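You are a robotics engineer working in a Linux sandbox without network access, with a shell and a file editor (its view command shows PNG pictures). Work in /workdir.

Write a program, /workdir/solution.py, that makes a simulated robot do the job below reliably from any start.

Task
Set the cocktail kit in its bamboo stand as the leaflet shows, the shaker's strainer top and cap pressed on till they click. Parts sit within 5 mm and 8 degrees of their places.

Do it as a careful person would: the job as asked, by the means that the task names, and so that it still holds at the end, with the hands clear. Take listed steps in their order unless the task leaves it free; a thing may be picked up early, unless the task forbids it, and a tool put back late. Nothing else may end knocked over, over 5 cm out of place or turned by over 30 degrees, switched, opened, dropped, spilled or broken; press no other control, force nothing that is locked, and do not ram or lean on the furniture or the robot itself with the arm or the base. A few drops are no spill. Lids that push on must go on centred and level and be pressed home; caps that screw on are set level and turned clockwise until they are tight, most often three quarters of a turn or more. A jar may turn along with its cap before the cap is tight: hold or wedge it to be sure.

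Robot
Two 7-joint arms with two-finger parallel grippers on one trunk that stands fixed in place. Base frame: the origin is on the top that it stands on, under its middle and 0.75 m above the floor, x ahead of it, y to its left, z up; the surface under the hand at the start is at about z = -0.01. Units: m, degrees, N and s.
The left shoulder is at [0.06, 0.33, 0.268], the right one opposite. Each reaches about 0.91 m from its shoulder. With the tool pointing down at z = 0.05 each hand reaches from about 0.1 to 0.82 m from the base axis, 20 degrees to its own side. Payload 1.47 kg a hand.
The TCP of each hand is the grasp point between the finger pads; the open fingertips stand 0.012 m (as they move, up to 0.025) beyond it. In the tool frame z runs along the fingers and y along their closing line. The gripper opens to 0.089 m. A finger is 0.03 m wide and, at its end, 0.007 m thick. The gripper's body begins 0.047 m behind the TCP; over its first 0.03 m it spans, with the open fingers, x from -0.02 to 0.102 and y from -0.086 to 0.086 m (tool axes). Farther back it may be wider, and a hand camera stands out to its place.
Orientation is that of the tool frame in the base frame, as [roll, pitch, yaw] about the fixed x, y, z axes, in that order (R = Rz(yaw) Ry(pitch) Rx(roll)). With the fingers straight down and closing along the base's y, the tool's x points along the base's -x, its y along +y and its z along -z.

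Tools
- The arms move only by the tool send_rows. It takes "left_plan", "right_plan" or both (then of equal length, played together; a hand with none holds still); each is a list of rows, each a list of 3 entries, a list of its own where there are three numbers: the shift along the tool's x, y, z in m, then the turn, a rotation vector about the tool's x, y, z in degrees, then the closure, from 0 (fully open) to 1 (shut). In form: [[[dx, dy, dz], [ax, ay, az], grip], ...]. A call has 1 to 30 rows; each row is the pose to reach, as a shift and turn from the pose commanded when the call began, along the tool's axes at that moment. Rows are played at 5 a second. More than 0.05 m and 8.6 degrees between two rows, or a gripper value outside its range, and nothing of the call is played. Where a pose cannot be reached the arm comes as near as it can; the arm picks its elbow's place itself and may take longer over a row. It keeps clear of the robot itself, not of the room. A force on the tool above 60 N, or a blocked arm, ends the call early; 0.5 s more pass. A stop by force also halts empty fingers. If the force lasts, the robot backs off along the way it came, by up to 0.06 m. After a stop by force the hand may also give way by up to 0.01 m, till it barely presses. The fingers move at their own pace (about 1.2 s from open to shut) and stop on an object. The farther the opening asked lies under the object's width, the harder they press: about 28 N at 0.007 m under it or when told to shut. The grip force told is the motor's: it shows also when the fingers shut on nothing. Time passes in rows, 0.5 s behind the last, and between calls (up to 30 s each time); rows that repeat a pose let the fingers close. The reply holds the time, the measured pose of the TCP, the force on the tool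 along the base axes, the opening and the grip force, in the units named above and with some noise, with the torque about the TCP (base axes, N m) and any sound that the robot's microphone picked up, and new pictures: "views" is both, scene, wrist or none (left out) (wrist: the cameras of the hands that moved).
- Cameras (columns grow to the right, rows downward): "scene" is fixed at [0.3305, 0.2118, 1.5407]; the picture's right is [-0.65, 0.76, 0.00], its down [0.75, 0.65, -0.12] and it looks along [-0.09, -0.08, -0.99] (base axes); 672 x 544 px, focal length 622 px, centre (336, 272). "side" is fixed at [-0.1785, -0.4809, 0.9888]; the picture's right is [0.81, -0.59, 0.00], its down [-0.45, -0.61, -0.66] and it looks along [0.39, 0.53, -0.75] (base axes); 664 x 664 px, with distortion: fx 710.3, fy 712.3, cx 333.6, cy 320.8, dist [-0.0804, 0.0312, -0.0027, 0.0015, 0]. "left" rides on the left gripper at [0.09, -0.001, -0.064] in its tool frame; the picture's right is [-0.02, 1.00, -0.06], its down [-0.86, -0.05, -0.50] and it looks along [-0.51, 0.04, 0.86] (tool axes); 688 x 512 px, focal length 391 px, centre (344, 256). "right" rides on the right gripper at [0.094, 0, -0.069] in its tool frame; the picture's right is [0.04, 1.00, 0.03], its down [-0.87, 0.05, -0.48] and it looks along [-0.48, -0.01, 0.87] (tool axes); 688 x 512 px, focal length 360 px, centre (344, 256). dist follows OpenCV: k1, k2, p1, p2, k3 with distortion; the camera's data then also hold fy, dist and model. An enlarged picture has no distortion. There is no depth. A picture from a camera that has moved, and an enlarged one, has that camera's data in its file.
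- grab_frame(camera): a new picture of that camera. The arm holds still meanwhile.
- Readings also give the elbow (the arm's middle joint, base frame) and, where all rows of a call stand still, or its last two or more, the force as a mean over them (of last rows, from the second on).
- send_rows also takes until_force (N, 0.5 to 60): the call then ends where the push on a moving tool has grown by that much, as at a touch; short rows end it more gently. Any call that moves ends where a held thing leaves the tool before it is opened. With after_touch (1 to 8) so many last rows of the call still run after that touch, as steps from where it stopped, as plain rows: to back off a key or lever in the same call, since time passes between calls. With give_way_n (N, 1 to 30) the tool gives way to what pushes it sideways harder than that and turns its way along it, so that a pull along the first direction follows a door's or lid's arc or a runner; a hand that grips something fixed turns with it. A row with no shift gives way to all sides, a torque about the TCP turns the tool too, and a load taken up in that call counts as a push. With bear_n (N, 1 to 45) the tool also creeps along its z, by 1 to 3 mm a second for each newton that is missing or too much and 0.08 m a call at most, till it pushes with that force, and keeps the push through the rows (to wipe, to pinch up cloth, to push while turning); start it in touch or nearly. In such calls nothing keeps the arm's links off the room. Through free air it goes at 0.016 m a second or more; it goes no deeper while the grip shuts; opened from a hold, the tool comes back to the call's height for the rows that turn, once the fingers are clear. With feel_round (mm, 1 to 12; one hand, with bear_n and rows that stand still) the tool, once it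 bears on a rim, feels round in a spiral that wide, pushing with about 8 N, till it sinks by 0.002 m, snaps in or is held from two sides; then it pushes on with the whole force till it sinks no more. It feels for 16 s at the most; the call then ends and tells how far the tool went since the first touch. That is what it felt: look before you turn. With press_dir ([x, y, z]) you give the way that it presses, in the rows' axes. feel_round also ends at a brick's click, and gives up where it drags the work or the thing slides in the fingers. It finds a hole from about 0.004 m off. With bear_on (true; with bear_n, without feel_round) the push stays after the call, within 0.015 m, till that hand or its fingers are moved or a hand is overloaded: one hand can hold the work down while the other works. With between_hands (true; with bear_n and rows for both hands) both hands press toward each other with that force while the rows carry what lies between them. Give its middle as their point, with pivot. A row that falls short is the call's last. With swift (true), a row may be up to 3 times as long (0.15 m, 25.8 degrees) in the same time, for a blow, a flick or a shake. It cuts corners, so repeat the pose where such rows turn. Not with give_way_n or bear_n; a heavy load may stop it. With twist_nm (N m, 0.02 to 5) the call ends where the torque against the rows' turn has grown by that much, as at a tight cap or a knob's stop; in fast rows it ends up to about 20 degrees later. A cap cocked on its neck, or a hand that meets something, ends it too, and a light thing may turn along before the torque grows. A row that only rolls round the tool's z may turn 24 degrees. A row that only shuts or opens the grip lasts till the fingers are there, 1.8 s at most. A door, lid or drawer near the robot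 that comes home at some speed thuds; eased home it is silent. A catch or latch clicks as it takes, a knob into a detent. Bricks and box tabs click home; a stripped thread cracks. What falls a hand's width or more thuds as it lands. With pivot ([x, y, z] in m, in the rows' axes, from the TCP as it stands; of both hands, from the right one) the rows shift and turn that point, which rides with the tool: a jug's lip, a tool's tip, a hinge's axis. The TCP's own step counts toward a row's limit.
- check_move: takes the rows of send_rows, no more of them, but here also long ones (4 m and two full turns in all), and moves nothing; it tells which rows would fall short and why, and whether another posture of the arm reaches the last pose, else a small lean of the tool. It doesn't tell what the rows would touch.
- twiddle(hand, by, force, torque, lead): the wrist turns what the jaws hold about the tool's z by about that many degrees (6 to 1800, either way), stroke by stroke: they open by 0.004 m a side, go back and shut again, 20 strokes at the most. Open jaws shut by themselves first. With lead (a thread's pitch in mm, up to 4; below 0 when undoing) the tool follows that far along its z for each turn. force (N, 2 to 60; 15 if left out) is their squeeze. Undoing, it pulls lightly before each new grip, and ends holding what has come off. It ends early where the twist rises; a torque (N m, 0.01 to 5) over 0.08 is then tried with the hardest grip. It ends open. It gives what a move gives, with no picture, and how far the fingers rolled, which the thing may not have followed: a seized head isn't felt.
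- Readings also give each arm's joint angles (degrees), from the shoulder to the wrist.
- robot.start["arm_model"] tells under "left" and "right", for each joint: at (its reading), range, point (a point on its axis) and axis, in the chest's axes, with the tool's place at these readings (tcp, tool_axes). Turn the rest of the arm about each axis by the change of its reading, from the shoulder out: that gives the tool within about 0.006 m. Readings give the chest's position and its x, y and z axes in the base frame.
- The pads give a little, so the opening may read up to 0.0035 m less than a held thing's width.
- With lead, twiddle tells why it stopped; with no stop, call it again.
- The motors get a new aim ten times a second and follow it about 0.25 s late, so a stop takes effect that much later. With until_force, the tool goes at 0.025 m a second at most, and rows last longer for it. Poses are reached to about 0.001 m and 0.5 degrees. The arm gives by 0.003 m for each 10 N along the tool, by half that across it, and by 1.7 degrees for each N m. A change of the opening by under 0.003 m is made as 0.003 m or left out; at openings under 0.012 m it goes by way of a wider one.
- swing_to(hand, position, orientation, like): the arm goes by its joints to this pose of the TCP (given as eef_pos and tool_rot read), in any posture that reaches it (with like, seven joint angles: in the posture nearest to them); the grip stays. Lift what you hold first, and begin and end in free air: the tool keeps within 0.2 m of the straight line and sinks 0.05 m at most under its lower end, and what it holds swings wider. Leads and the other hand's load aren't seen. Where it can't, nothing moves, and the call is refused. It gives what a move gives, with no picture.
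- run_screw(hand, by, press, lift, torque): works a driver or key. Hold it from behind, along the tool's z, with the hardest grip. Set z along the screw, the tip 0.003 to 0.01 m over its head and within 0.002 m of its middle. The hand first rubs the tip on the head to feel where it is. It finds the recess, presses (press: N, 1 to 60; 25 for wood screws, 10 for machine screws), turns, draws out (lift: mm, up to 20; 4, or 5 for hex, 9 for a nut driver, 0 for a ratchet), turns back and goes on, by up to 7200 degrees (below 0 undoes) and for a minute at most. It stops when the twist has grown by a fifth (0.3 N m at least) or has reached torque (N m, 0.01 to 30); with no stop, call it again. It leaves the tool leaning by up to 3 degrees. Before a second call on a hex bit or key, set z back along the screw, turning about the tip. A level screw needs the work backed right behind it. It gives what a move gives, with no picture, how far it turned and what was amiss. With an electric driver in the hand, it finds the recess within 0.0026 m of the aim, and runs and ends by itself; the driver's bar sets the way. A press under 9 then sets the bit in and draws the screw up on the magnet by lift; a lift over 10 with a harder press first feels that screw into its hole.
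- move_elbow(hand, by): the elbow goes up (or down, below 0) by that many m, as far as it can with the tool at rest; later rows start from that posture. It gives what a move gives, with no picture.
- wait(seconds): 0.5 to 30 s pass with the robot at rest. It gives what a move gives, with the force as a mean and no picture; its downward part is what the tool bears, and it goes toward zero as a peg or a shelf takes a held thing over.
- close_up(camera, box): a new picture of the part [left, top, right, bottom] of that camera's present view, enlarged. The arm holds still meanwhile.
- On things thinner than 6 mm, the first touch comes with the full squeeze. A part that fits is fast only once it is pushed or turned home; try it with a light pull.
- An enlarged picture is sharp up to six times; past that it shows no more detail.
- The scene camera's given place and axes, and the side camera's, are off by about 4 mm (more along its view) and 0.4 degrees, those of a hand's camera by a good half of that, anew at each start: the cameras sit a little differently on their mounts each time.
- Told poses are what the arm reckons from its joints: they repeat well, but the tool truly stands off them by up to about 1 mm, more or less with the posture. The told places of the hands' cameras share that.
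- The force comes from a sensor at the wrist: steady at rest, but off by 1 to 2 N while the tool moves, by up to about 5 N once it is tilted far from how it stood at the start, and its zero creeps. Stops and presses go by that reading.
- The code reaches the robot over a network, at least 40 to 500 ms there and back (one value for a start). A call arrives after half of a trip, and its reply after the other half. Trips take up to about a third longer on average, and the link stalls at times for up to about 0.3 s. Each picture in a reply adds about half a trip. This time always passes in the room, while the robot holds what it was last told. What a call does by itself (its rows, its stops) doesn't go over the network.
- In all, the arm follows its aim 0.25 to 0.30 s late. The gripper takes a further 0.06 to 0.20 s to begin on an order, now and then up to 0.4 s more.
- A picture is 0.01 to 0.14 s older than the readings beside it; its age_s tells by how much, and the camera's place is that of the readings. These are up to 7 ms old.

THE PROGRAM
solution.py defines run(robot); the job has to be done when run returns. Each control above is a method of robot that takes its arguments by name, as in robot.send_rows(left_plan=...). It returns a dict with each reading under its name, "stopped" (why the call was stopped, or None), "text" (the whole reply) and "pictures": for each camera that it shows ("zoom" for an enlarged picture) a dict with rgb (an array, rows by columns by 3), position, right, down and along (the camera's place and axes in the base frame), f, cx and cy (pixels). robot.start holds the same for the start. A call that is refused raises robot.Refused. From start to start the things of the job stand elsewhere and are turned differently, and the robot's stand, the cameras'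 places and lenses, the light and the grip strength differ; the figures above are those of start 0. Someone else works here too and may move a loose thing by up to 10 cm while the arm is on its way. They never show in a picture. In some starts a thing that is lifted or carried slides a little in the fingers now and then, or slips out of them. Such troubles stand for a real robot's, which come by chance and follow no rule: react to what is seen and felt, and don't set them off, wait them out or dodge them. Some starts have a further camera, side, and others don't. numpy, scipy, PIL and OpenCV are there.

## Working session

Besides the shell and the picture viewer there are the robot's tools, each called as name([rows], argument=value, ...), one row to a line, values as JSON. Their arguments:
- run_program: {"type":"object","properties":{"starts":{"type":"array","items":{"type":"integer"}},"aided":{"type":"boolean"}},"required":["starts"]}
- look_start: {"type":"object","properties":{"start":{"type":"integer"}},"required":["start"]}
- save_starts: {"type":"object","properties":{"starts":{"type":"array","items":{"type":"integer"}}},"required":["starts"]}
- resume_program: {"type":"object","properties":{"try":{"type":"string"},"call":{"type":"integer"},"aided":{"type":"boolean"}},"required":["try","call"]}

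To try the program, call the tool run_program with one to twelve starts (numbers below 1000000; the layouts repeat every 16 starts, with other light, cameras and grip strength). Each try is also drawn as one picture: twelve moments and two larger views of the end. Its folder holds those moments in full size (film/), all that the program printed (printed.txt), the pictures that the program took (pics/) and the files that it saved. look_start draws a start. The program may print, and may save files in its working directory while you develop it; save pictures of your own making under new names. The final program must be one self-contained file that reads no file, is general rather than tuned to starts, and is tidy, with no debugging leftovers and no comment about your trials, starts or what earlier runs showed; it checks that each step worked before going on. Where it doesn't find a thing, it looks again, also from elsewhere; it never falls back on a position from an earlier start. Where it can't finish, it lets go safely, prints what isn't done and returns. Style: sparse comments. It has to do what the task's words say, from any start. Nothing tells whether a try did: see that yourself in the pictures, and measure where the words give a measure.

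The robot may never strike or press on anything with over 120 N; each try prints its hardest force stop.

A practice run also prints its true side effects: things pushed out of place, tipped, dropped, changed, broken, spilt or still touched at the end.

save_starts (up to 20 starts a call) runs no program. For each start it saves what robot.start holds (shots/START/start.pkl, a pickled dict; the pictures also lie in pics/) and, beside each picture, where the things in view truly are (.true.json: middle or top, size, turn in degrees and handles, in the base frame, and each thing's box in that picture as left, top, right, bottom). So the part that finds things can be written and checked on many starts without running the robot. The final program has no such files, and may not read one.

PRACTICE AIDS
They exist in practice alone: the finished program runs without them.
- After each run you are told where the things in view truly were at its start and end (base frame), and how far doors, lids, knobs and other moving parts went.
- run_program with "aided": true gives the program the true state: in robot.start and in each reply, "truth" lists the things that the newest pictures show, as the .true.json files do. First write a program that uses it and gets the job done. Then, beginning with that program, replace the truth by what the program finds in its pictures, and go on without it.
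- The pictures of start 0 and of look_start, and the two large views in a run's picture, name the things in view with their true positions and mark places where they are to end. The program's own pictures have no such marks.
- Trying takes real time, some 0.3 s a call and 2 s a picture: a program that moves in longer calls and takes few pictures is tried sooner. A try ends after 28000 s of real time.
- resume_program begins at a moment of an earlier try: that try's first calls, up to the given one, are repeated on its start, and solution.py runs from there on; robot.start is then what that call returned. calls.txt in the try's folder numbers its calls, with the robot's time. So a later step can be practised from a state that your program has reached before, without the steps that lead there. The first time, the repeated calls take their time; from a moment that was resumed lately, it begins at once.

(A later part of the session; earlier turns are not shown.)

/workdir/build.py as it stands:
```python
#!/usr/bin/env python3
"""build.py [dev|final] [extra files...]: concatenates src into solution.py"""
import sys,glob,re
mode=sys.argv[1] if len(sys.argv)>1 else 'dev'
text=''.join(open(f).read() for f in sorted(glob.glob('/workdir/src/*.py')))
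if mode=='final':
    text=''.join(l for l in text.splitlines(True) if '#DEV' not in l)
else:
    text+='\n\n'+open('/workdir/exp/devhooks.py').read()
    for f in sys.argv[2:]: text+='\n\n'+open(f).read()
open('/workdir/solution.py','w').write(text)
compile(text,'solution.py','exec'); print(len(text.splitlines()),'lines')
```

```bash
cd /workdir && cat src/d_view.py src/e_shapes.py
```

```text
# ---------------------------------------------------------------- pictures

OPPONENT_COLOURS = np.array([(0.58, 0.58, 0.58), (0.7, 0, -0.7), (0.41, -0.82, 0.41)], np.float32)


def camera_pose(picture):
    u, _, vt = np.linalg.svd(np.column_stack([picture["right"], picture["down"], picture["along"]]))
    return pose(picture["position"], u @ vt)


class View:
    """A picture without lens distortion, with its camera."""

    def __init__(self, camera, picture, fix=np.eye(4), screens=NO_BALLS):
        self.camera = camera
        self.told = camera_pose(picture)
        self.pose = self.told @ fix
        self.f, self.centre = float(picture["f"]), vec(picture["cx"], picture["cy"]) - 0.5
        self.rgb = np.ascontiguousarray(picture["rgb"], np.uint8)
        if picture.get("dist") is not None:
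            wanted = np.array([[self.f, 0, self.centre[0]], [0, self.f, self.centre[1]], [0, 0, 1]])
            lens = wanted.copy()
            lens[1, 1] = picture.get("fy", self.f)
            self.rgb = cv2.undistort(self.rgb, lens, np.array(picture["dist"], float), None, wanted)
        self.size = vec(*self.rgb.shape[1::-1])
        self.screens, self.gradients = screens, {}
        self.heeded = np.ones(self.rgb.shape[:2], np.uint8)

    @property
    def eye(self):
        return self.pose[:3, 3]

    def project(self, points):
        local = (np.asarray(points) - self.eye) @ self.pose[:3, :3]
        return self.centre + self.f * local[..., :2] / np.maximum(local[..., 2:], 1e-4)

    def whole_pixels(self, points):
        return np.clip(self.project(points), -1e4, 1e4).round().astype(np.int32)

    def rays(self, pixels):
        flat = (np.asarray(pixels, float) - self.centre) / self.f
        return unit(flat @ self.pose[:3, :2].T + self.pose[:3, 2])

    def on_level(self, pixels, z):
        rays = self.rays(pixels)
        return self.eye + rays * (z - self.eye[2]) / np.minimum(rays[..., 2:], -1e-3)

    def inside(self, pixels, border=2):
        return ((pixels >= border) & (pixels <= self.size - 1 - border)).all(-1)

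    def pixel_size(self, point):
        return max((point - self.eye) @ self.pose[:3, 2], 0.02) / self.f

    def shows(self, points):
        return self.inside(self.project(points), 3) & ~screened(self.eye, points, self.screens)

    def ignore(self, thing):
        """Keeps later fits off the edges of a thing whose place is known."""
        cv2.polylines(self.heeded, list(self.whole_pixels(thing.dashes(self.eye))), False, 0, 2)

    def slopes(self, blur):
        """Colour gradients in x and y, in units of the picture's grain."""
        if blur not in self.gradients:
            tones = np.sqrt(self.rgb.astype(np.float32) + 8) @ OPPONENT_COLOURS.T
            tones = np.dstack([cv2.GaussianBlur(tones[..., k], (0, 0), blur * (1.4 if k else 1)) for k in range(3)])
            gx, gy = (cv2.Scharr(tones, cv2.CV_32F, dx, 1 - dx) / 32 for dx in (1, 0))
            grain = np.percentile(np.hypot(gx, gy)[::3, ::3], 40, axis=(0, 1)) + 0.012 / blur
            self.gradients[blur] = gx / grain.astype(np.float32), gy / grain.astype(np.float32)
        return self.gradients[blur]

    def free(self):
        """A mask of the pixels in which the robot does not hide the table."""
        pixels = np.dstack(np.meshgrid(*(np.arange(2, side, 4) for side in self.size)))
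        shown = ~screened(self.eye, self.on_level(pixels, 0.02), self.screens)
        return cv2.resize(shown.astype(np.uint8), self.rgb.shape[1::-1])

    def edgels(self):
        """The pixels on edges, with each edge's direction and strength, the strongest last."""
        gx, gy = self.slopes(0.7)
        a, b = (cv2.GaussianBlur(m.sum(2), (0, 0), 0.6) for m in (gx * gx - gy * gy, 2 * gx * gy))
        power = np.hypot(a, b)
        rows, columns = np.nonzero(power > 14)
        angle = np.arctan2(b[rows, columns], a[rows, columns]) / 2
        across, pixels = np.column_stack([np.cos(angle), np.sin(angle)]), np.column_stack([columns, rows])
        own, before, behind = (ndimage.map_coordinates(power, (pixels + k * across).T[::-1], order=1)
                               for k in (0, -1, 1))
        ridge = np.flatnonzero((own > before) & (own >= behind))
        ridge = ridge[np.argsort(own[ridge])]
        return pixels[ridge], across[ridge, ::-1] * (1, -1), own[ridge] / (own[ridge] + 30)


def screened(eye, points, balls):
    """Which points the balls hide from the eye."""
    centres = balls[:, :3] - eye
    apart = np.linalg.norm(centres, axis=1) > balls[:, 3] + 0.012
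    centres, radii = centres[apart], balls[apart, 3] + 1.5 * MM
    offsets = points - eye
    depth = unit(offsets) @ centres.T
    before = (depth > 0) & (depth < np.linalg.norm(offsets, axis=-1)[..., None] + radii)
    return (before & ((centres ** 2).sum(1) - depth ** 2 < radii ** 2)).any(-1)


def sample(image, pixels):
    pixels = np.asarray(pixels, np.float32)
    return cv2.remap(image, pixels[..., 0], pixels[..., 1], cv2.INTER_LINEAR, borderMode=cv2.BORDER_CONSTANT)


# ------------------------------------------------------------------ shapes
# Sizes are in mm, for a kit of scale 1. A part's origin is the middle of its
# foot, with z up and its face toward -y as it sits in the stand.

SIGNS = np.array(list(itertools.product((-1, 1), repeat=3)))


def circle(radius, x=0.0, y=0.0, count=40):
    angle = np.arange(count) * 2 * math.pi / count
    return np.column_stack([x + radius * np.cos(angle), y + radius * np.sin(angle)])


def oblong(x, y, width, height):
    return vec(x, y) + np.array([(-1, -1), (1, -1), (1, 1), (-1, 1)]) * (width / 2, height / 2)


def along_outline(corners, spacing, closed=True):
    """Points on a polygon and the tangents there."""
    corners = np.array(corners, float)
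    points, tangents = [], []
    for a, b in zip(corners if closed else corners[:-1], np.roll(corners, -1, 0)):
        count = max(1, round(norm(b - a) / spacing))
        points += [a + (b - a) * (k + 0.5) / count for k in range(count)]
        tangents += [unit(b - a)] * count
    return np.array(points) * MM, np.array(tangents)


class Lathe:
    """The visible edges of a turned shape: its silhouette and its sharp rings."""

    def __init__(self, profile, rings, spacing=4):
        self.radii, self.heights = (np.array(profile, float) * MM).T
        self.samples, self.slopes = along_outline(profile, spacing, closed=False)
        runs = unit(np.diff([(0, profile[0][1])] + profile + [(0, profile[-1][1])], axis=0))
        bends = {ring: (runs[k], runs[k + 1]) for k, ring in enumerate(profile)}
        bends.update({ring: (vec(1, 0), vec(-1, 0)) for ring in rings})
        points, faces = [], []
        for (radius, z), sides in bends.items():
            out = np.pad(circle(1, count=max(12, round(7 * radius / spacing))), ((0, 0), (0, 1)))
            points.append((out * radius + EZ * z) * MM)
            faces.append([out * dz - EZ * dr for dr, dz in sides])
        self.rings, self.faces = np.vstack(points), np.concatenate(faces, 1)

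    def edges(self, eye):
        (r, z), (dr, dz) = self.samples.T, self.slopes.T
        cosine = (r + dr * (eye[2] - z) / np.maximum(dz, 1e-6)) / max(math.hypot(*eye[:2]), 1e-6)
        seen = np.flatnonzero(np.abs(cosine) < 1)
        seen = np.tile(seen[::2] if math.hypot(*eye[:2]) < 0.35 * abs(eye[2]) else seen, 2)
        angle = azimuth(eye) + np.arccos(cosine[seen]) * np.repeat((1, -1), len(seen) // 2)
        out = np.column_stack([np.cos(angle), np.sin(angle), 0 * angle])
        outline = out * r[seen, None] + EZ * z[seen, None]
        normals = out * dz[seen, None] - EZ * dr[seen, None]
        rings = self.rings[(self.faces * (eye - self.rings)).sum(2).prod(0) <= 0]
        points = np.vstack([outline, rings])
        tangents = unit(np.vstack([np.cross(normals, eye - outline), np.cross(EZ, rings)]))
        way = points[:, None] + unit(eye - points)[:, None] * np.geomspace(1.5 * MM, 0.12, 14)[:, None]
        wall = np.interp(way[..., 2], self.heights, self.radii, 0, 0)
        shown = (np.hypot(way[..., 0], way[..., 1]) > wall - 0.15 * MM).all(1)
        return points[shown], tangents[shown]


class Plate:
    """The visible edges of a flat shape; outlines run counter-clockwise round the material."""

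    def __init__(self, outlines, faces, axes=np.eye(3), spacing=5, closed=True, origin=(0, 0, 0)):
        pieces = [along_outline(outline, spacing, closed) for outline in outlines]
        self.points, self.tangents = (np.vstack(each) @ axes[:2] for each in zip(*pieces))
        self.points += np.array(origin) * MM
        self.normal, self.faces = axes[2], np.array(faces) * MM

    def edges(self, eye):
        far, near = self.faces[[0, -1]] if eye @ self.normal > self.faces.mean() else self.faces[[-1, 0]]
        facing = (np.cross(self.tangents, self.normal) * unit(eye - self.points)).sum(1)
        wall = facing * abs(far - near) > 0.5 * MM
        return (np.vstack([self.points + near * self.normal, self.points[wall] + far * self.normal]),
                np.vstack([self.tangents, self.tangents[wall]]))


class Stretched:
    """A piece under a linear map."""

    def __init__(self, piece, matrix, origin):
        self.piece, self.matrix, self.origin = piece, matrix, vec(*origin) * MM

    def edges(self, eye):
        points, tangents = self.piece.edges(np.linalg.solve(self.matrix, eye - self.origin))
        return points @ self.matrix.T + self.origin, unit(tangents @ self.matrix.T)


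class Shape:
    """A thing's edges for the cameras and its solids for the planner.

    stances are the ways it can rest, the usual one first: its tilt in degrees and the height of its origin.
    """

    def __init__(self, name, pieces, solids, stances=((0, 0),), roughness=0.14):
        self.name, self.pieces, self.stances, self.roughness = name, pieces, stances, roughness * MM
        self.solids = place_solids(np.eye(4), solids, MM)
        self.corners = np.vstack([apply(P, SIGNS * (half + (r, r, 0))) for P, half, r in self.solids])
        self.middle = (self.corners.min(0) + self.corners.max(0)) / 2
        self.turned = all(isinstance(piece, Lathe) for piece in pieces)
        self.length = self.corners[:, 2].max()

    def edges(self, eye):
        return [np.vstack(each) for each in zip(*(piece.edges(eye) for piece in self.pieces))]

    def resting(self, floor, scale):
        return [Thing(self, pose(EZ * (floor + height * MM * scale), turn(EX * tilt * DEG)), scale)
                for tilt, height in self.stances]

    def leaning(self, floor, scale):
        """The shape at every tilt at which it may lie propped up, its lowest point on the floor."""
        limit = 90 if self.length < 0.12 else 36
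        tilts = np.linspace(-90 - limit, -90 + limit, 2 * round(limit * max(self.length, 0.05)) + 1)
        return [Thing(self, pose(rotation=turn(EX * tilt * DEG) @ turn(EZ * roll * DEG)), scale).set_on(floor)
                for tilt in tilts for roll in ((0,) if self.turned else (0, 55, -55))]


FACE_ON = np.array([EX, EZ, -EY])
STAND_TOP = 48 * MM

STAND = Shape("stand", [
    Plate([oblong(0, 0, 280, 112)], [48], spacing=8),
    Plate([circle(26.3, -95, 0), circle(17.8, -22, -25.5, 32), circle(13.25, -22, 30, 28), circle(4.2, 30, 30, 16),
           oblong(95, 30, 16.5, 3.7), oblong(72, -28, 39.5, 3.5)], [48], spacing=3),
], [box((-140, -56, 0), (140, 56, 48))])

TIN = Shape("shaker tin", [
    Lathe([(22.5, 0), (23.5, 1), (29.6, 105)], [(23.5, 1), (29.6, 105), (28.6, 105)]),
], [drum(26.5, 0, 52), drum(29.6, 52, 105)], [(0, 0), (-86.6, 23.5), (180, 105)])

TOP = Shape("strainer top", [
    Lathe([(31.5, 0), (31, 10), (29.7, 17), (27.3, 23), (23.3, 29), (16.3, 34.5), (16, 51), (15.5, 52)],
          [(31.5, 0), (16.3, 34.5), (15.5, 52)], 3),
], [drum(32, 0, 20), drum(28, 20, 29), drum(22, 29, 35), drum(16.3, 35, 52)], [(0, 0), (-112, 34), (180, 52)])

CAP = Shape("shaker cap", [
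    Lathe([(18.15, 0), (18.15, 3.5), (17.6, 4.5), (17.6, 22.7), (16.4, 24)], [(18.15, 0), (16.4, 24)], 3),
], [drum(19, 0, 24)], [(0, 0), (-90, 19), (180, 24)])

JIGGER = Shape("jigger", [
    Lathe([(16.9, 0), (7.8, 35), (7.8, 40), (20.9, 88)], [(16.9, 0), (20.9, 88), (19.9, 88)], 3),
], [drum(17, 0, 18), drum(14, 18, 62), drum(17.5, 62, 75), drum(21, 75, 88)], [(0, 0), (-87.4, 17), (180, 88)])

MUDDLER = Shape("muddler", [
    Lathe([(10.3, 0), (12.3, 2), (12.3, 39.5), (9.5, 42.7), (9.5, 156), (14.3, 170), (14.3, 177), (11.3, 180)],
          [(12.3, 2), (9.5, 42.7), (11.3, 180)]),
], [drum(12.3, 0, 42), drum(9.5, 42, 158), drum(14.3, 158, 180)], [(-90, 23.5), (-89.3, 12.3)])

SPOON = Shape("bar spoon", [
    Lathe([(2.5, 0), (3.45, 1), (3.45, 42), (2.55, 50), (2.55, 151), (1.8, 174)], [(3.2, 0.5)]),
    Stretched(Lathe([(1, 0), (4, 0.5), (7, 1.6), (9.5, 3.2), (11.4, 5)], [(11.4, 5)], 2),
              FACE_ON.T * (1, 1.68, 1), (0, 4.4, 193)),
], [drum(3.5, 0, 50), drum(2.6, 50, 173), box((-11.4, -1, 173), (11.4, 4.5, 212))],
    [(-90, 16.6), (-90, 3.5)], roughness=0.35)

STRAINER = Shape("cocktail strainer", [
    Plate([[(-7.5, 92), (-7.5, 4), (-5, 0), (5, 0), (7.5, 4), (7.5, 92)]
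           + [(34 * math.sin(a), 124 - 34 * math.cos(a)) for a in np.linspace(0.36, 2 * math.pi - 0.36, 40)]],
          [-1.25, 1.25], FACE_ON, 4),
    Plate([oblong(x, 124, 3.6, 36 - abs(x) * 2 / 3)[::-1] for x in (-18, -9, 0, 9, 18)], [-1.25, 1.25], FACE_ON, 9),
], [box((-7.5, -1.25, 0), (7.5, 1.25, 92)), (pose((0, -5, 124), FACE_ON.T), vec(0, 0, 6.5), 34.5)],
    [(-90, 15.3), (-90, 1.3), (90, 11)], roughness=0.2)

COIL = Shape("coil", [
    Plate([[(r * math.sin(a), 124 + r * math.cos(a)) for r in (26, 30)] for a in np.linspace(-1.8, 1.8, 60)],
          [7], FACE_ON, closed=False),
], [box((-34, -11, 90), (34, 0, 158))])

OPENER = Shape("bottle opener", [
    Plate([[(-15, 0), (15, 0), (19, 5), (19, 165), (15, 170), (-15, 170), (-19, 165), (-19, 5)],
           circle(10.6, 0, 24, 20)[::-1], oblong(0, 148, 26, 18)[::-1]], [-1.25, 1.25], FACE_ON, 4),
], [box((-19, -1.25, 0), (19, 1.25, 170))], [(-90, 15.3), (-90, 1.3)])

REST = Shape("tool rest", [
    Plate([oblong(0, y, 250, 8) for y in (-40, 40)], [14], spacing=8),
], [box((-125, -45, 0), (125, 45, 4))]
    + [box((-125, y - 4.5, 0), (125, y + 4.5, 14.5)) for y in (-40, 40)]
    + [box((x - 2, y - 4, 0), (x + 2, y + 4, 23)) for x in (-120, -94, -60, -47) for y in (-40, 40)])

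CRADLE = 107 * MM

TABLE = Shape("table", [Plate([oblong(0, 0, 1300, 800)], [0], spacing=30)], [box((-650, -400, -30), (650, 400, 0))])

# A wall may stand past either end of the table, and another bench along either side.
SURROUNDINGS = [box((x, -2000, 0), (x + 1000, 2000, 2000)) for x in (-1860, 860)] + [
    box((-900, y, 0), (900, y + 1000, 300)) for y in (-1520, 520)]

BOARD = pose((0, -96.5, 0), turn(EX * 60 * DEG))
LEAFLET = Shape("leaflet", [
    Plate([oblong(0, 155.5, 422, 303), oblong(127, 51, 138, 54)], [0], BOARD[:3, :3].T, 12, origin=BOARD[:3, 3]),
    Plate([[(-202, v), (202, v)] for v in (100, 188, 276)] + [[(u, 100), (u, 276)] for u in (-101, 0, 101)],
          [0], BOARD[:3, :3].T, 25, closed=False, origin=BOARD[:3, 3]),
], [(BOARD @ pose((0, 154, -2)), vec(211, 154, 4), 0.0), box((-211, -97, 0), (211, 97, 8)),
    box((-130, -20, 0), (130, 80, 120)), box((-130, 15, 0), (130, 55, 200))])


class Thing:
    """A shape at a pose, at a scale."""

    def __init__(self, shape, T, scale):
        self.shape, self.pose, self.scale = shape, T, scale

    def at(self, T):
        return Thing(self.shape, T, self.scale)

    def set_on(self, floor):
        return self.at(shifted(self.pose, EZ * (floor - self.edges(EX * 100)[0][:, 2].min())))

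    def point(self, local):
        return apply(self.pose, np.asarray(local) * self.scale)

    @property
    def middle(self):
        return self.point(self.shape.middle)

    @property
    def is_round(self):
        """Whether it looks alike from all sides as it stands."""
        return self.shape.turned and abs(self.pose[2, 2]) > 0.9

    @property
    def radius(self):
        return np.linalg.norm((self.corners() - self.middle)[:, :2], axis=1).max()

    def corners(self, margin=0.0):
        corners = self.point(self.shape.corners)
        return (corners[:, None] + margin * np.vstack([np.eye(3), -np.eye(3)])).reshape(-1, 3)

    def solids(self):
        return place_solids(self.pose, self.shape.solids, self.scale)

    def edges(self, eye):
        points, tangents = self.shape.edges(apply(inverse(self.pose), eye) / self.scale)
        return self.point(points), tangents @ self.pose[:3, :3].T

    def dashes(self, eye):
        points, tangents = self.edges(eye)
        return np.stack([points - 0.002 * tangents, points + 0.002 * tangents], 1)
```

```bash
cd /workdir && cat src/f_fit.py src/i_find.py
```

```text
# ----------------------------------------------------------- edge fitting

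PEAKS = 5


class Edges:
    """The picture's edges next to a thing's outline; offsets are in metres at the thing."""

    def __init__(self, thing, view, reach, room, doubt):
        points, tangents = thing.edges(view.eye)
        shown = view.shows(points)
        if room is not None and shown.any():
            shown &= room.shows(view.eye, points)
        self.share = shown.mean()
        points, tangents = points[shown], tangents[shown]
        self.points = points
        if len(points) < 8:
            self.share = 0.0
            return
        R = view.pose[:3, :3]
        pixels = view.project(points)
        run = unit(view.project(points + tangents * 1e-4) - pixels)
        across = run[:, ::-1] * (1, -1)
        flat = (pixels - view.centre) / view.f
        self.normals = np.column_stack([across, -(across * flat).sum(1)]) @ R.T
        size = (points - view.eye) @ R[:, 2] / view.f
        self.pixel = float(np.median(size))
        self.noise = np.hypot(0.45 * size, max(doubt, thing.shape.roughness))
        blur = 0.7 if self.pixel > 0.55 * MM else 1.0 if self.pixel > 0.22 * MM else 1.5
        step = 0.7 * blur
        count = min(math.ceil(reach / self.pixel / step) + 4, 150)
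        offsets = np.arange(-count, count + 1) * step
        grid = pixels[:, None] + across[:, None] * offsets[:, None]
        stretch = np.clip(0.55 * MM / self.pixel, 0.8, 3.0)
        gx, gy = (sum(sample(g, grid + run[:, None] * k * stretch) for k in range(-2, 3)) / 5
                  for g in view.slopes(blur))
        power, side = (((gx * d[:, None, :1] + gy * d[:, None, 1:]) ** 2).sum(2) for d in (across, run))
        height = np.sqrt(power)
        left, mid, right = height[:, :-2], height[:, 1:-1], height[:, 2:]
        sharp = np.maximum(power - 3 * side, 0)[:, 1:-1]
        rival = ndimage.maximum_filter1d(height, 11, axis=1)[:, 1:-1]
        strength = sharp ** 1.5 / (sharp ** 1.5 + 30) * ((mid > left) & (mid >= right))
        strength *= np.minimum(1, 2 * mid / (rival + 1e-6)) ** 2 * sample(view.heeded, grid[:, 1:-1])
        best = np.argsort(-strength * (1 - 0.2 * np.abs(offsets[1:-1]) / offsets[-1]), axis=1)[:, :PEAKS]
        left, mid, right, self.strength = (np.take_along_axis(a, best, 1) for a in (left, mid, right, strength))
        shift = np.clip(0.5 * (right - left) / np.maximum(2 * mid - left - right, 1e-6), -0.5, 0.5)
        self.offsets = (offsets[1:-1][best] + shift * step) * size[:, None]


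def freedom(shift=(), twist=(), scale=0.0):
    """Columns of (shift, turn, growth): the ways a fit may go, each one standard deviation long."""
    columns = [(*v, 0, 0, 0, 0) for v in shift] + [(0, 0, 0, *w, 0) for w in twist]
    return np.array(columns + ([(0,) * 6 + (scale,)] if scale else []), float).T


def on_table(shift, yaw=0.0, lift=0.0, lean=0.0, scale=0.0):
    return freedom([v for v in (EX * shift, EY * shift, EZ * lift) if v.any()],
                   [w for w in (EZ * yaw, EX * lean, EY * lean) if w.any()], scale)


def anyhow(thing, reach):
    x, y, z = thing.pose[:3, :3].T * 2 * reach / thing.shape.length
    return freedom(np.eye(3) * reach, [x, y] + [4 * z] * (not thing.shape.turned))


def moved(thing, change, pivot):
    rotation, growth = turn(change[3:6]), math.exp(change[6])
    position = pivot + change[:3] + growth * rotation @ (thing.pose[:3, 3] - pivot)
    return Thing(thing.shape, pose(position, rotation @ thing.pose[:3, :3]), thing.scale * growth)


class Fit:
    """A thing moved onto the edges that the views show.

    score is the share of its outline that lies on edges; trust also weighs its weakest third and how much was in sight.
    """

    def __init__(self, guess, views, ways, pivot=None, starts=24, room=None, doubt=0.0):
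        self.thing, self.score, self.trust, self.share, self.bonus = guess, 0.0, -1.0, 0.0, 0.0
        self.scores = {}  #DEV
        self.pivot = guess.middle if pivot is None else pivot
        self.information = np.zeros((7, 7))
        self.steps = np.zeros(ways.shape[1])
        arms = guess.corners() - self.pivot
        swing = ways[:3].T + np.cross(ways[3:6].T, arms[:, None]) + ways[6][:, None] * arms[:, None]
        spread = np.linalg.norm(swing, axis=2).max()
        for reach, width, count in ((2.6 * spread, spread / 2, starts), (spread / 2, spread / 8, 1), (0, 0, 1)):
            found = [(view, Edges(self.thing, view, reach + MM + 2 * doubt, room, doubt))
                     for view in views if view is not None]
            found = [(view, edges) for view, edges in found if edges.share > 0.12]
            if not found:
                self.score, self.trust, self.share = 0.0, -1.0, 0.0
                return
            self.climb(found, ways, width, count)
            self.thing = moved(guess, ways @ self.steps, self.pivot)

    def climb(self, found, ways, width, count):
        points, normals, offsets, strength, noise = (
            np.concatenate([getattr(edges, name) for _, edges in found])
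            for name in ("points", "normals", "offsets", "strength", "noise"))
        arms = points - self.pivot - (ways @ self.steps)[:3]
        slope = np.column_stack([normals, np.cross(arms, normals), (arms * normals).sum(1)])
        jacobian = slope @ ways
        size = jacobian.shape[1]
        products = (jacobian[:, :, None] * jacobian[:, None]).reshape(len(points), -1)
        offsets = offsets + (jacobian @ self.steps)[:, None]

        def match(steps, sigma):
            miss = (offsets - (steps @ jacobian.T)[..., None]) / sigma[:, None]
            likeness = strength / (1 + 0.2 * miss * miss) ** 2
            nearest = likeness.argmax(2)
            return likeness.max(2), offsets[np.arange(len(points)), nearest]

        def merit(steps, sigma):
            return match(steps, sigma)[0].mean(1) - 0.002 * (steps ** 2).sum(1)

        steps = self.steps[None]
        if count > 1:
            trials = RANDOM.normal(size=(10 * count, size))
            steps = np.vstack([steps, trials[np.argsort(-merit(trials, np.hypot(noise, 0.6 * width)))[:count - 1]]])
        for k in range(11 if width else 4):
            sigma = np.hypot(noise, width * 0.7 ** k)
            likeness, targets = match(steps, sigma)
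            weights = 0.15 * likeness / sigma ** 2
            normal = (weights @ products).reshape(-1, size, size) + np.eye(size)
            steps = np.linalg.solve(normal, ((weights * targets) @ jacobian)[..., None])[..., 0]
        best = merit(steps, sigma).argmax()
        self.steps = steps[best]
        self.information = slope.T @ (slope * weights[best][:, None])
        likeness = match(self.steps[None], 1.6 * noise)[0][0]
        parts = np.split(likeness, np.cumsum([len(edges.points) for _, edges in found])[:-1])  #DEV
        self.scores = {view: float(part.mean()) for (view, _), part in zip(found, parts)}  #DEV
        self.score = float(likeness.mean())
        self.share = max(edges.share for _, edges in found)
        heights = apply(inverse(self.thing.pose), points)[:, 2] / (self.thing.shape.length * self.thing.scale)
        thirds = np.digitize(heights, (1 / 3, 2 / 3))
        weakest = ((np.bincount(thirds, likeness, 3) + 10 * self.score) / (np.bincount(thirds, None, 3) + 10)).min()
        self.trust = (self.score + weakest) / 2 - 0.12 / sum(edges.share for _, edges in found)


def best_fit(fits):
    return max(fits, key=lambda fit: fit.trust + fit.bonus, default=None)


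def calibrate(stand, views):
    """The stand's true pose and scale and each camera's mounting error, from views of the stand; or None."""
    sightings = []
    for view in views:
        wide = 1 if view.camera in HANDS else 2.5
        fit = Fit(stand, [view], on_table(wide * 0.004, 1.5 * DEG, wide * 0.006, 0.5 * DEG))
        fit = Fit(fit.thing, [view], on_table(0.002, 0.5 * DEG, 0.004, 0.7 * DEG), starts=1)
        if fit.score > 0.55 and fit.share > 0.4:
            spread = np.linalg.inv(fit.information[:6, :6] + np.eye(6))
            if view.camera in HANDS:
                sway = np.vstack([np.cross(np.eye(3), fit.pivot - view.eye).T, np.eye(3)]) * 0.05 * DEG
                spread += sway @ sway.T + np.diag([0.3 * MM] * 3 + [0] * 3) ** 2
            sightings.append((view, fit.thing, np.linalg.inv(np.linalg.cholesky(spread))))
    cameras = sorted({view.camera for view, _, _ in sightings})
    sigmas = [0.02, 0.02, 0.02, 0.1, 0.1]
    for camera in cameras:
        sigmas += [0.002] * 3 + [0.2 * DEG] * 3 if camera in HANDS else [0.004, 0.004, 0.007] + [0.35 * DEG] * 3

    def unpack(steps):
        x = steps * sigmas
        T = upright(stand.pose[:3, 3] + x[:3], azimuth(stand.pose[:3, 0]) + x[3])
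        return (Thing(STAND, T, stand.scale * (1 + x[4])),
                {camera: pose(e[:3], turn(e[3:])) for camera, e in zip(cameras, x[5:].reshape(-1, 6))})

    def misses(steps):
        true, fixes = unpack(steps)
        result = [steps]
        for view, seen, whiten in sightings:
            relative = inverse(view.told @ fixes[view.camera]) @ true.pose
            relative[:3, 3] *= seen.scale / true.scale
            due = seen.at(view.pose @ relative)
            result.append(whiten @ (*(due.middle - seen.middle), *turn_of(due.pose[:3, :3] @ seen.pose[:3, :3].T)))
        return np.concatenate(result)

    if len(sightings) < 2:
        return None
    solution = least_squares(misses, np.zeros(len(sigmas)), loss="soft_l1", f_scale=2.0)
    note("calibration", len(sightings), "of", len(views), "rms", np.sqrt((solution.fun ** 2).mean()))  #DEV
    return unpack(solution.x)


# ---------------------------------------------------------- finding things

BINS = 8
BOX_EDGES = np.array([(a, b) for a, b in itertools.combinations(SIGNS, 2) if a @ b == 1])


class Traces:
    """How well some views agree on level edges, by place and direction, on a grid over the table.

    What lies behind the hiding things, or on the given lines, is left out.
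    """

    def __init__(self, views, area, step, hiding=(), lines=()):
        self.low, self.step = area.min(0)[:2], step
        x, y = (np.arange(a, b, step) for a, b in zip(self.low, area.max(0)))
        self.cells = np.stack(np.broadcast_arrays(x[:, None], y, 0), -1)
        self.masks = {view: view.free.copy() for view in views if view.eye[2] > 0.2}
        for view, mask in self.masks.items():
            for thing in hiding:
                cv2.fillConvexPoly(mask, cv2.convexHull(view.whole_pixels(thing.edges(view.eye)[0])), 0)
            for ends in lines:
                cv2.polylines(mask, list(view.whole_pixels(ends)), False, 0)
        self.levels = {}

    def level(self, k):
        if k not in self.levels:
            total = np.zeros((BINS, *self.cells.shape[:2]), np.float32)
            witnesses = np.ones_like(total[0])
            for view, mask in self.masks.items():
                pixels, runs, strength = view.edgels
                points, ahead = (view.on_level(p, k * self.step)[:, :2] for p in (pixels, pixels + runs))
                bins = np.floor(np.arctan2(*(ahead - points).T[::-1]) * BINS / math.pi).astype(int)
                i, j = np.round((points - self.low) / self.step).astype(int).T
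                on = (i >= 0) & (j >= 0) & (i < total.shape[1]) & (j < total.shape[2])
                marks = np.zeros_like(total)
                marks[(bins[on, None] + (0, 1)) % BINS, i[on, None], j[on, None]] = strength[on, None]
                seen = sample(cv2.erode(mask, None, iterations=2), view.project(self.cells + k * self.step * EZ))
                witnesses += seen
                for sheet, mark in zip(total, marks):
                    wide = np.maximum(mark, 0.75 * cv2.dilate(mark, None))
                    sheet += seen * (wide - 0.7 * cv2.blur(wide, (15, 15)))
            self.levels[k] = total / witnesses
        return self.levels[k]

    def match(self, thing, yaws):
        """For each cell, how well the thing's outline fits with its middle there, and at which yaw."""
        points, tangents = thing.edges(thing.middle + vec(0.01, 0, 1))
        flat = np.flatnonzero(np.abs(tangents[:, 2]) < 0.7)
        flat = flat[np.linspace(0, len(flat) - 1, 64).astype(int)]
        arms, angles = points[flat] - thing.middle, np.arctan2(tangents[flat, 1], tangents[flat, 0])
        sheets = [self.level(round(z / self.step)) for z in points[flat, 2]]
        rows, columns = self.cells.shape[:2]
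        best, best_yaw = np.zeros((2, rows, columns), np.float32)
        for yaw in yaws:
            total = np.zeros_like(best)
            offsets = np.round(arms @ turn(EZ * yaw).T / self.step).astype(int)
            bins = np.round((angles + yaw) * BINS / math.pi).astype(int) % BINS
            for sheet, (i, j, _), b in zip(sheets, offsets, bins):
                if abs(i) < rows and abs(j) < columns:
                    overlap = sheet[b, max(i, 0):rows + i, max(j, 0):columns + j]
                    total[max(-i, 0):rows - i, max(-j, 0):columns - j] += overlap
            best_yaw[total > best] = yaw
            best = np.maximum(best, total)
        return best / len(flat), best_yaw

    def guesses(self, thing):
        """The likeliest places for a thing that rests as this one does, each with its merit."""
        turns = 1 if thing.is_round else math.ceil(4 * thing.radius / self.step)
        merit, yaws = self.match(thing, np.arange(turns) * 2 * math.pi / turns)
        peaks = np.argwhere((merit == ndimage.maximum_filter(merit, 7)) & (merit > 0.05))
        centred = shifted(thing.pose, -thing.middle * (1, 1, 0))
        return [(merit[i, j], thing.at(upright(self.cells[i, j], yaws[i, j]) @ centred))
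                for i, j in peaks[np.argsort(-merit[tuple(peaks.T)])[:200]]]


def best_views(views, thing, room, count=4):
    def worth(view):
        points = thing.edges(view.eye)[0][::6]
        return (view.shows(points) & room.shows(view.eye, points)).mean() ** 2 / view.pixel_size(thing.middle)

    return sorted(views, key=worth, reverse=True)[:count]


def on_top_of(table, points, overhang=0.0):
    return (np.abs(apply(inverse(table.pose), points)[..., :2]) < TABLE.corners[-1, :2] + overhang).all()


def has_room(thing, known, overhang=0.0):
    """Whether the thing would be on the table and not inside another one."""
    points = thing.edges(thing.middle + EZ)[0]
    if TABLE in known and not on_top_of(known[TABLE], points, overhang):
        return False
    room = Room(-1, [solid for shape in known if shape is not TABLE for solid in known[shape].solids()])
    return bool((room.solid_distance(np.vstack([points, (points + thing.middle) / 2]), 0.01) < 0).mean() < 0.15)


def search(traces, thing, known, doubt):
    """The best fits of a thing that rests as this one does, anywhere on the traces' grid."""
    room = Room(-1, [solid for shape in known if shape not in (TABLE, REST) for solid in known[shape].solids()])
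    ways = on_table(traces.step, 0 if thing.is_round else 1.5 * traces.step / thing.radius, 2 * doubt,
                    scale=0.03 * (doubt > MM))
    possible = ((merit, guess) for merit, guess in traces.guesses(thing) if has_room(guess, known))
    likeliest = list(itertools.islice(possible, 4))
    return [Fit(guess, best_views(traces.masks, guess, room), ways, room=room, doubt=doubt, starts=8)
            for merit, guess in likeliest if merit >= 0.7 * likeliest[0][0]]
```

```bash
cd /workdir && cat src/h_plan.py
```

```text
# ------------------------------------------------------- grasps and places

class Grip:
    """Where the pads may close on a part: heights along it, its width there and a price.

    sides are the directions that the hand may come from; reach is how far short of the point the pads lie.
    """

    def __init__(self, heights, width, cost=0.0, sides=None, offset=0.0, reach=0.0):
        self.points = [vec(0, offset, height) * MM for height in heights]
        self.width, self.cost, self.sides, self.reach = width * MM, cost, sides, reach * MM


class Part:
    """Where a part goes and how it may be gripped, in mm at scale 1.

    mouth is the middle of the opening that takes it, on its base; depth is how far it sinks from there;
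    turns is the number of turns about its axis that look alike.
    """

    def __init__(self, shape, base, mouth, depth, turns, grips):
        self.shape, self.base, self.name = shape, base, shape.name
        self.mouth, self.depth, self.turns, self.grips = vec(*mouth) * MM, depth * MM, turns, grips

    def above(self, base, height):
        """The part's pose at this height over the mouth."""
        return base.pose @ pose(self.mouth * base.scale + EZ * height)

    def offset(self, thing, base):
        """Where the thing's foot is, from the mouth."""
        return apply(inverse(self.above(base, 0)), thing.pose[:3, 3])

    def seated(self, base):
        return Thing(self.shape, self.above(base, -self.depth * base.scale), base.scale)


ROUND = 16
BY_EDGES, BY_FACES = (-EY, EY), (EX, -EX)
PARTS = (
    Part(TIN, STAND, (-95, 0, 48), 30, ROUND, [Grip([105], 59.2), Grip([70], 57, 1.5), Grip([12], 50.5, 1.5)]),
    Part(TOP, TIN, (0, 0, 105), 8.4, ROUND, [Grip([46], 32.6), Grip([8], 63, 1.5)]),
    Part(CAP, TOP, (0, 0, 52), 14, ROUND, [Grip([18, 8], 38.5)]),
    Part(JIGGER, STAND, (-22, -25.5, 48), 14, ROUND, [Grip([88], 41.8), Grip([37.5], 25, 1), Grip([0], 33.8, 1.5)]),
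    Part(MUDDLER, STAND, (-22, 30, 48), 38, ROUND, [Grip([105, 95, 85, 128], 19)]),
    Part(SPOON, STAND, (30, 30, 48), 38, 1, [Grip([126, 118, 110, 102, 94, 145], 5.2), Grip([30], 6.9, 1.5)]),
    Part(STRAINER, STAND, (95, 30, 48), 38, 1,
         [Grip([74, 69, 64, 59], 15, 0, BY_EDGES), Grip([124], 12.5, 0, BY_FACES, -5, 26),
          Grip([124], 69, 3.5, BY_EDGES, -6)]),
    Part(OPENER, STAND, (72, -28, 48), 38, 2,
         [Grip([100, 90, 80, 70, 148], 38, 0, BY_EDGES), Grip([150], 2.5, 0, BY_FACES)]),
)
FINGERTIPS = Grip([0], 4, reach=18)
SPARE = 0.018
PARKS = np.radians([(a, b, 0, c, 0, c - b, -60) for a, b, c in
                    ((-50, -35, 80), (0, -40, 75), (65, -30, 85), (-150, -15, 95))])
ENTRY_GAPS = vec(0.015, 0.012, 0.03, 0.02)
HANDOVER_COST = 1.8


class Grasp:
    """A tool pose in a part's own frame."""

    def __init__(self, grip, k, scale, side, slant, flip, corner=0.0, edge=0.0):
        self.point, self.width = grip.points[k] * scale, grip.width * scale
        z = -math.cos(slant) * EZ - math.sin(slant) * side
        x = flip * (math.cos(slant) * side - math.sin(slant) * EZ)
        on_pad = vec(0.015 * corner * edge, 0, fingertip(self.width) - 0.018 * (1 - edge) + grip.reach * scale)
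        self.pose = frame(self.point, z, x) @ pose(-on_pad)
        self.cost = grip.cost + 0.06 * k + 3 * edge ** 4
        self.opening = min(self.width + SPARE, OPEN)
        self.widths = [self.width + 0.006, self.opening]
        self.scrapes = edge == 1

    def load(self, thing):
        """Balls round the thing, in the tool's frame."""
        balls = []
        for P, half, radius in thing.at(inverse(self.pose)).solids():
            girth = math.hypot(*half[:2]) + radius
            end = EZ * max(half[2] - 0.4 * girth, 0)
            balls.append(place_balls(P, beads(-end, end, 1.1 * girth, 1 if girth > 0.01 else 3)))
        return np.vstack(balls)


class Way:
    """Postures that take an arm to a pose and away, with a posture for the other arm to wait in."""

    def __init__(self, cost, arm, grasp, T, postures, park, room):
        self.cost, self.arm, self.grasp, self.pose = cost, arm, grasp, T
        self.postures, self.park, self.room = postures, park, room
        self.track = arm.forward(postures)


def spins(T, count):
    return np.array([T @ upright((0, 0, 0), 2 * math.pi * k / count) for k in range(count)])


def hand_clear(arm, poses, room, widths, need=0.0015):
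    return room.clearance(place_balls(poses, arm.hand_balls(widths))) > need


def grasps_at_rest(arm, part, thing, room):
    """Each way to grip the thing where it lies, with the tool poses at which the hand has room."""
    up = thing.pose[2, :3]
    standing = abs(up[2]) > 0.9
    stances = spins(thing.pose, part.turns if standing else 1)
    found = []
    for grip, slant, flip in itertools.product(part.grips, np.arange(0, 181, 15) * DEG, (1, -1)):
        if standing:
            sides = grip.sides or [heading(a) for a in np.arange(0, 2 * math.pi / part.turns, 45 * DEG)]
        else:
            sides = [side for side in grip.sides or [heading(azimuth(up))] if side @ up > 0.3]
        for side, k in itertools.product(sides, range(len(grip.points))):
            x, _, z = up @ Grasp(grip, k, thing.scale, side, slant, flip).pose[:3, :3]
            if z > 0.05 or flip < 0 and math.sin(slant) < 0.1:
                continue
            corner = 0.0 if standing else np.clip(-1.7 * x, -1, 1)
            options = [Grasp(grip, k, thing.scale, side, slant, flip, corner, edge) for edge in np.arange(0, 0.8, 0.06)]
            poses = np.array([stances @ grasp.pose for grasp in options])
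            clear = hand_clear(arm, poses, room, options[0].widths)
            if not clear.any() and z < -0.98 and not standing:
                options = [Grasp(grip, k, thing.scale, side, slant, flip, 0.0, 1.0)]
                poses = np.array([stances @ options[0].pose @ pose(-0.002 * EZ)])
                clear = hand_clear(arm, poses, room, options[0].widths)
            if clear.any():
                i = clear.any(1).argmax()
                options[i].cost += 1.5 * slant if standing else abs(slant - 45 * DEG) + 0.8 * (flip < 0)
                found.append((options[i], poses[i, clear[i]]))
    return sorted(found, key=lambda each: each[0].cost)


def grasps_in_air(arm, part, scale):
    """The ways to take a part over from the other hand."""
    room = Room(-1, Thing(part.shape, np.eye(4), scale).solids())
    found = []
    for grip, slant, flip in itertools.product(part.grips, np.arange(0, 61, 15) * DEG, (1, -1)):
        k = int(np.argmax([point[2] for point in grip.points]))
        for side in grip.sides or [heading(a) for a in np.arange(8) * 45 * DEG]:
            grasp = Grasp(grip, k, scale, side, slant, flip)
            grasp.cost += slant
            if (flip > 0 or slant) and hand_clear(arm, grasp.pose, room, grasp.widths, 0.001):
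                found.append(grasp)
    return sorted(found, key=lambda grasp: grasp.cost)


def backed(T, distance, rise=0.0):
    return shifted(T, EZ * rise - T[:3, 2] * distance)


def pick_track(T):
    return [backed(T, 0.05, 0.06), backed(T, 0.04), T, backed(T, 0, 0.05), backed(T, 0, 0.1)]


def place_track(T, depth):
    return [backed(T, 0, depth + 0.08), backed(T, 0, depth + 0.04), backed(T, 0, depth), backed(T, 0, depth / 2),
            T, backed(T, 0.03), backed(T, 0.055), backed(T, 0.06, 0.04)]


class Planner:
    """Finds arms, grasps and postures for a part."""

    def __init__(self, arms):
        self.arms = arms
        self.parks = dict.fromkeys(arms, PARKS)
        self.table, self.tried = None, []

    def settle(self, table, room):
        self.table = table
        for hand, arm in self.arms.items():
            self.parks[hand] = PARKS[arm.gaps(PARKS, room, NO_BALLS)[:, :3].min(1) > 0.015]

    def park_for(self, arm, postures, load=NO_BALLS):
        """A posture in which the other arm is clear of these postures."""
        mate, bulk = self.arms[other(arm.hand)], arm.bulk(postures, load)
        parks = sorted(self.parks[mate.hand], key=lambda park: joint_distance(park, mate.q) > 0.3)
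        return next((park for park in parks if ball_gap(mate.balls(park)[len(mate.column):], bulk) > 0.03), None)

    def best_way(self, arm, grasp, poses, tracks, room, load):
        tracks = np.array(tracks)
        free = np.flatnonzero(hand_clear(arm, tracks, room, grasp.widths).all(1))
        if not len(free):
            return None
        ways = follow(arm, tracks[free], room, self.arms[other(arm.hand)].column, grasp.widths, load,
                      tries=max(5, 30 // len(free)), entry=ENTRY_GAPS)
        tight = 0.6 * ~hand_clear(arm, tracks[free], room, grasp.widths, 0.009 if len(load) else 0).all(1)
        tight += [sum(2 * (np.dot(gap(poses[i], T), (1, 0.03)) < 0.025) for T in self.tried) for i in free]
        for cost, i, postures in sorted(ways, key=lambda way: way[0] + tight[way[1]])[:12]:
            park = self.park_for(arm, postures, load)
            if park is not None:
                return Way(cost + tight[i], arm, grasp, poses[free[i]], postures, park, room)
        return None

    def pick(self, arm, grasp, poses, room):
        return self.best_way(arm, grasp, poses, [pick_track(T) for T in poses], room, NO_BALLS)

    def place(self, arm, grasp, part, goal, room):
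        poses = spins(goal.pose, part.turns) @ grasp.pose
        tracks = [place_track(T, part.depth * goal.scale) for T in poses]
        return self.best_way(arm, grasp, poses, tracks, room, grasp.load(goal))

    def touch(self, grasp, strokes, room):
        """The best way for either hand to come down, follow one of these lists of poses and rise again."""
        starts = [stroke[0] for stroke in strokes]
        tracks = [pick_track(stroke[0])[:2] + stroke + pick_track(stroke[-1])[3:] for stroke in strokes]
        ways = [way for arm in self.arms.values() if (way := self.best_way(arm, grasp, starts, tracks, room, NO_BALLS))]
        if not ways:
            raise Failed("no hand can get at it")
        return min(ways, key=lambda way: way.cost)

    def lay(self, arm, grasp, thing, room):
        """A way to set the thing down on a free patch of the table, leaning as little as the hand allows."""
        spots = self.table.point(RANDOM.uniform(-1, 1, (200, 3)) * (0.53, 0.28, 0))
        spots = spots[room.solid_distance(spots) > thing.shape.length / 2 + 0.015]
        spots = spots[np.argsort(np.linalg.norm(spots - arm.base - 0.35 * EX, axis=1))[:12]]
        for lean, resting in itertools.product(np.radians((0, 12, 25, 45)), thing.shape.resting(0, thing.scale)):
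            poses = []
            for spot, sign in itertools.product(spots, (1, -1)):
                leaning = resting.at(pose(rotation=turn(EX * lean * sign)) @ resting.pose).set_on(room.floor)
                for roll in spins(leaning.pose, 8 if thing.shape.turned else 1):
                    centred = shifted(roll, -leaning.middle * (1, 1, 0))
                    poses.append(upright(spot * (1, 1, 0), RANDOM.uniform(0, 2 * math.pi)) @ centred @ grasp.pose)
            tracks = [place_track(T, 0.01) for T in poses]
            if way := self.best_way(arm, grasp, np.array(poses), tracks, room, grasp.load(thing)):
                return way
        raise Failed("found no place to put it down")

    def handover(self, giver, given, taken, thing, room):
        """Ways for both arms to one pose of the thing in mid-air, or None."""
        taker = self.arms[other(giver.hand)]
        hands = [place_balls(np.array([backed(grasp.pose, d) for d in (0, 0.02, 0.04)]), arm.hand_balls(grasp.widths))
                 for arm, grasp in ((giver, given), (taker, taken))]
        if ball_gap(hands[0].reshape(-1, 4), hands[1].reshape(-1, 4)) < 0.012:
            return None
        spots = RANDOM.uniform((0.25, -0.12, 0.22), (0.55, 0.12, 0.48), (1500, 3))
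        meets = np.array([pose(spot - R @ taken.point, R)
                          for spot, R in zip(spots, Rotation.random(len(spots), RANDOM).as_matrix())])
        ease = sum((meets @ grasp.pose)[:, :3, 2] @ unit(vec(0.3, 0, -0.15) - arm.base)
                   for arm, grasp in ((giver, given), (taker, taken)))
        meets = meets[np.argsort(-ease)[:80]]
        gives = follow(giver, [[backed(T, d) for d in (0, 0.04, 0.08, 0.12)] for T in meets @ given.pose],
                       room, taker.column, given.widths, given.load(thing), tries=3)
        takes = follow(taker, [[backed(T, d) for d in (0.12, 0.08, 0.04, 0)] for T in meets @ taken.pose],
                       room, giver.column, taken.widths, NO_BALLS, tries=3)
        spots = np.abs(apply(inverse(self.table.pose), (meets @ taken.pose)[:, :3, 3]))
        risk = np.maximum(spots - (0.45, 0.2, 0.28), 0) @ (6, 6, 4)
        pairs = sorted(((a[0] + b[0] + risk[a[1]], a[1], a[2], b[2]) for a in gives for b in takes if a[1] == b[1]),
                       key=lambda pair: pair[0])
        for cost, i, giving, taking in pairs[:20]:
            park = self.park_for(giver, giving, given.load(thing))
            apart = min(ball_gap(giver.shape(giving)[0], taker.balls(taking[-1])).min(),
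                        ball_gap(taker.shape(taking)[0], giver.balls(giving[0])).min())
            if park is not None and apart > 0.04:
                return (Way(cost / 2, giver, given, meets[i] @ given.pose, giving, park, room),
                        Way(cost / 2, taker, taken, meets[i] @ taken.pose, taking, None, room))
        return None

    def takeovers(self, arm, part, goal, room):
        """Ways for this arm to place the part after taking it over, the best first."""
        ways = []
        for grasp in grasps_in_air(arm, part, goal.scale):
            if len(ways) < 14:
                ways += filter(None, [self.place(arm, grasp, part, goal, room)])
        return sorted(ways, key=lambda way: way.cost + way.grasp.cost)

    def transfer(self, part, thing, goal, room_with, room_without):
        """The best way to pick the thing up, and the other hand's grasp if it has to take it over.

        Where no grasp leads to its place, gives one with which it can be laid down anew; where there is none, None.
        """
        picks, direct = [], []
        for grasp, poses in grasps_at_rest(self.arms["right"], part, thing, room_with):
            if direct and grasp.cost + 1.3 > min(direct)[0]:
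                break
            for arm in self.arms.values():
                pick = self.pick(arm, grasp, poses, room_with)
                place = pick and self.place(arm, grasp, part, goal, room_without)
                picks += filter(None, [pick])
                if place:
                    direct.append((grasp.cost + pick.cost + place.cost, len(picks) - 1))
        best, index = min(direct, default=(math.inf, None))
        note("direct", best)  #DEV
        if best > HANDOVER_COST + 2:
            picks_by_cost = sorted(picks, key=lambda way: way.cost + way.grasp.cost)
            pairs = [(pick.cost + pick.grasp.cost + place.cost + place.grasp.cost, pick, place)
                     for arm in self.arms.values() for place in self.takeovers(arm, part, goal, room_without)
                     for pick in picks_by_cost if pick.arm is not arm]
            for cost, pick, place in sorted(pairs, key=lambda pair: pair[0]):
                if cost + HANDOVER_COST >= best:
                    break
                if self.handover(pick.arm, pick.grasp, place.grasp, thing, room_without):
                    note("handover", cost)  #DEV
                    return pick, place.grasp
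        if index is None:
            return min(picks, key=lambda way: way.cost + way.grasp.cost + 6 * way.grasp.pose[2, 2], default=None), None
        return picks[index], None
```

```bash
cd /workdir && python3 build.py final && awk 'length>120' solution.py; grep -n "DEV\|note(\|keep(\|traceback\|open(\|pickle" solution.py; python3 -m pyflakes solution.py 2>&1 | head; grep -n "^\s*#" solution.py; cat sumr.sh; ls runs | tail -12
```

```text
2360 lines
python3.13: No module named pyflakes
41:# ---------------------------------------------------------------- geometry
128:# -------------------------------------------------------------- kinematics
198:# -------------------------------------------------------- collision shapes
206:# Link, ends and radius of the right arm's capsules, with all joints at zero.
375:# ------------------------------------------------------------------- paths
505:# ---------------------------------------------------------------- pictures
614:# ------------------------------------------------------------------ shapes
615:# Sizes are in mm, for a kit of scale 1. A part's origin is the middle of its
616:# foot, with z up and its face toward -y as it sits in the stand.
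798:# A wall may stand past either end of the table, and another bench along either side.
855:# ----------------------------------------------------------- edge fitting
1036:# --------------------------------------------------------------- the robot
1160:# ------------------------------------------------------- grasps and places
1454:# ---------------------------------------------------------- finding things
1561:# ---------------------------------------------------- moving and looking
1698:# ------------------------------------------------------ knowing the table
1906:# ------------------------------------------------------------------ the job
#!/bin/bash
# brief digest of runs: sumr.sh 015
for d in runs/$1_*; do echo "== $d"; grep -E "TROUBLE|blocked|felt|handover|lost|Traceback|Error|thud" $d/notes.txt | cut -c1-170; echo "refused $(grep -c refused $d/notes.txt)"; awk '/in hand/{s=$0; gsub(/[][]/," ",s); n=split(s,a," "); if (a[n]>3.5|| a[n-1]^2+a[n-2]^2+a[n-3]^2>9) print}' $d/notes.txt; done
021_start126
021_start127
021_start128
021_start129
022_start130
022_start131
022_start132
022_start133
022_start134
022_start135
022_start136
022_start137
```

```bash
cd /workdir && cat > /tmp/unused.py <<'E'
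import ast,collections,builtins
src=open('/workdir/solution.py').read()
tree=ast.parse(src)
loads=collections.Counter(); 
for n in ast.walk(tree):
    if isinstance(n,ast.Name) and isinstance(n.ctx,ast.Load): loads[n.id]+=1
    if isinstance(n,ast.Attribute) and isinstance(n.ctx,ast.Load): loads[n.attr]+=1
    if isinstance(n,ast.Constant) and isinstance(n.value,str): loads[n.value]+=1
defs=set()
for n in ast.walk(tree):
    if isinstance(n,(ast.FunctionDef,ast.ClassDef)):
        defs.add(n.name)
        if not loads[n.name] and not n.name.startswith('__'): print('unused def',n.name)
    if isinstance(n,ast.Name) and isinstance(n.ctx,ast.Store):
        defs.add(n.id)
        if not loads[n.id] and n.id!='_': print('unused name',n.id,n.lineno)
    if isinstance(n,ast.Attribute) and isinstance(n.ctx,ast.Store) and not loads[n.attr]: print('unused attr',n.attr,n.lineno)
    if isinstance(n,ast.arg): defs.add(n.arg)
    if isinstance(n,ast.alias): defs.add(n.asname or n.name)
    if isinstance(n,ast.ExceptHandler) and n.name: defs.add(n.name)
for n in ast.walk(tree):
    if isinstance(n,ast.Name) and isinstance(n.ctx,ast.Load) and n.id not in defs and not hasattr(builtins,n.id): print('undefined',n.id,n.lineno)
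for f in ast.walk(tree):
    if isinstance(f,ast.FunctionDef):
        l={n.id for n in ast.walk(f) if isinstance(n,ast.Name) and isinstance(n.ctx,ast.Load)}
        s={n.id for n in ast.walk(f) if isinstance(n,ast.Name) and isinstance(n.ctx,ast.Store)}|{a.arg for a in f.args.args}
        u=s-l-{'_','self'}
        if u: print('local unused',f.name,u)
E
python3 /tmp/unused.py; cp -r src src_v5
```

```text
local unused level {'sheet'}
```

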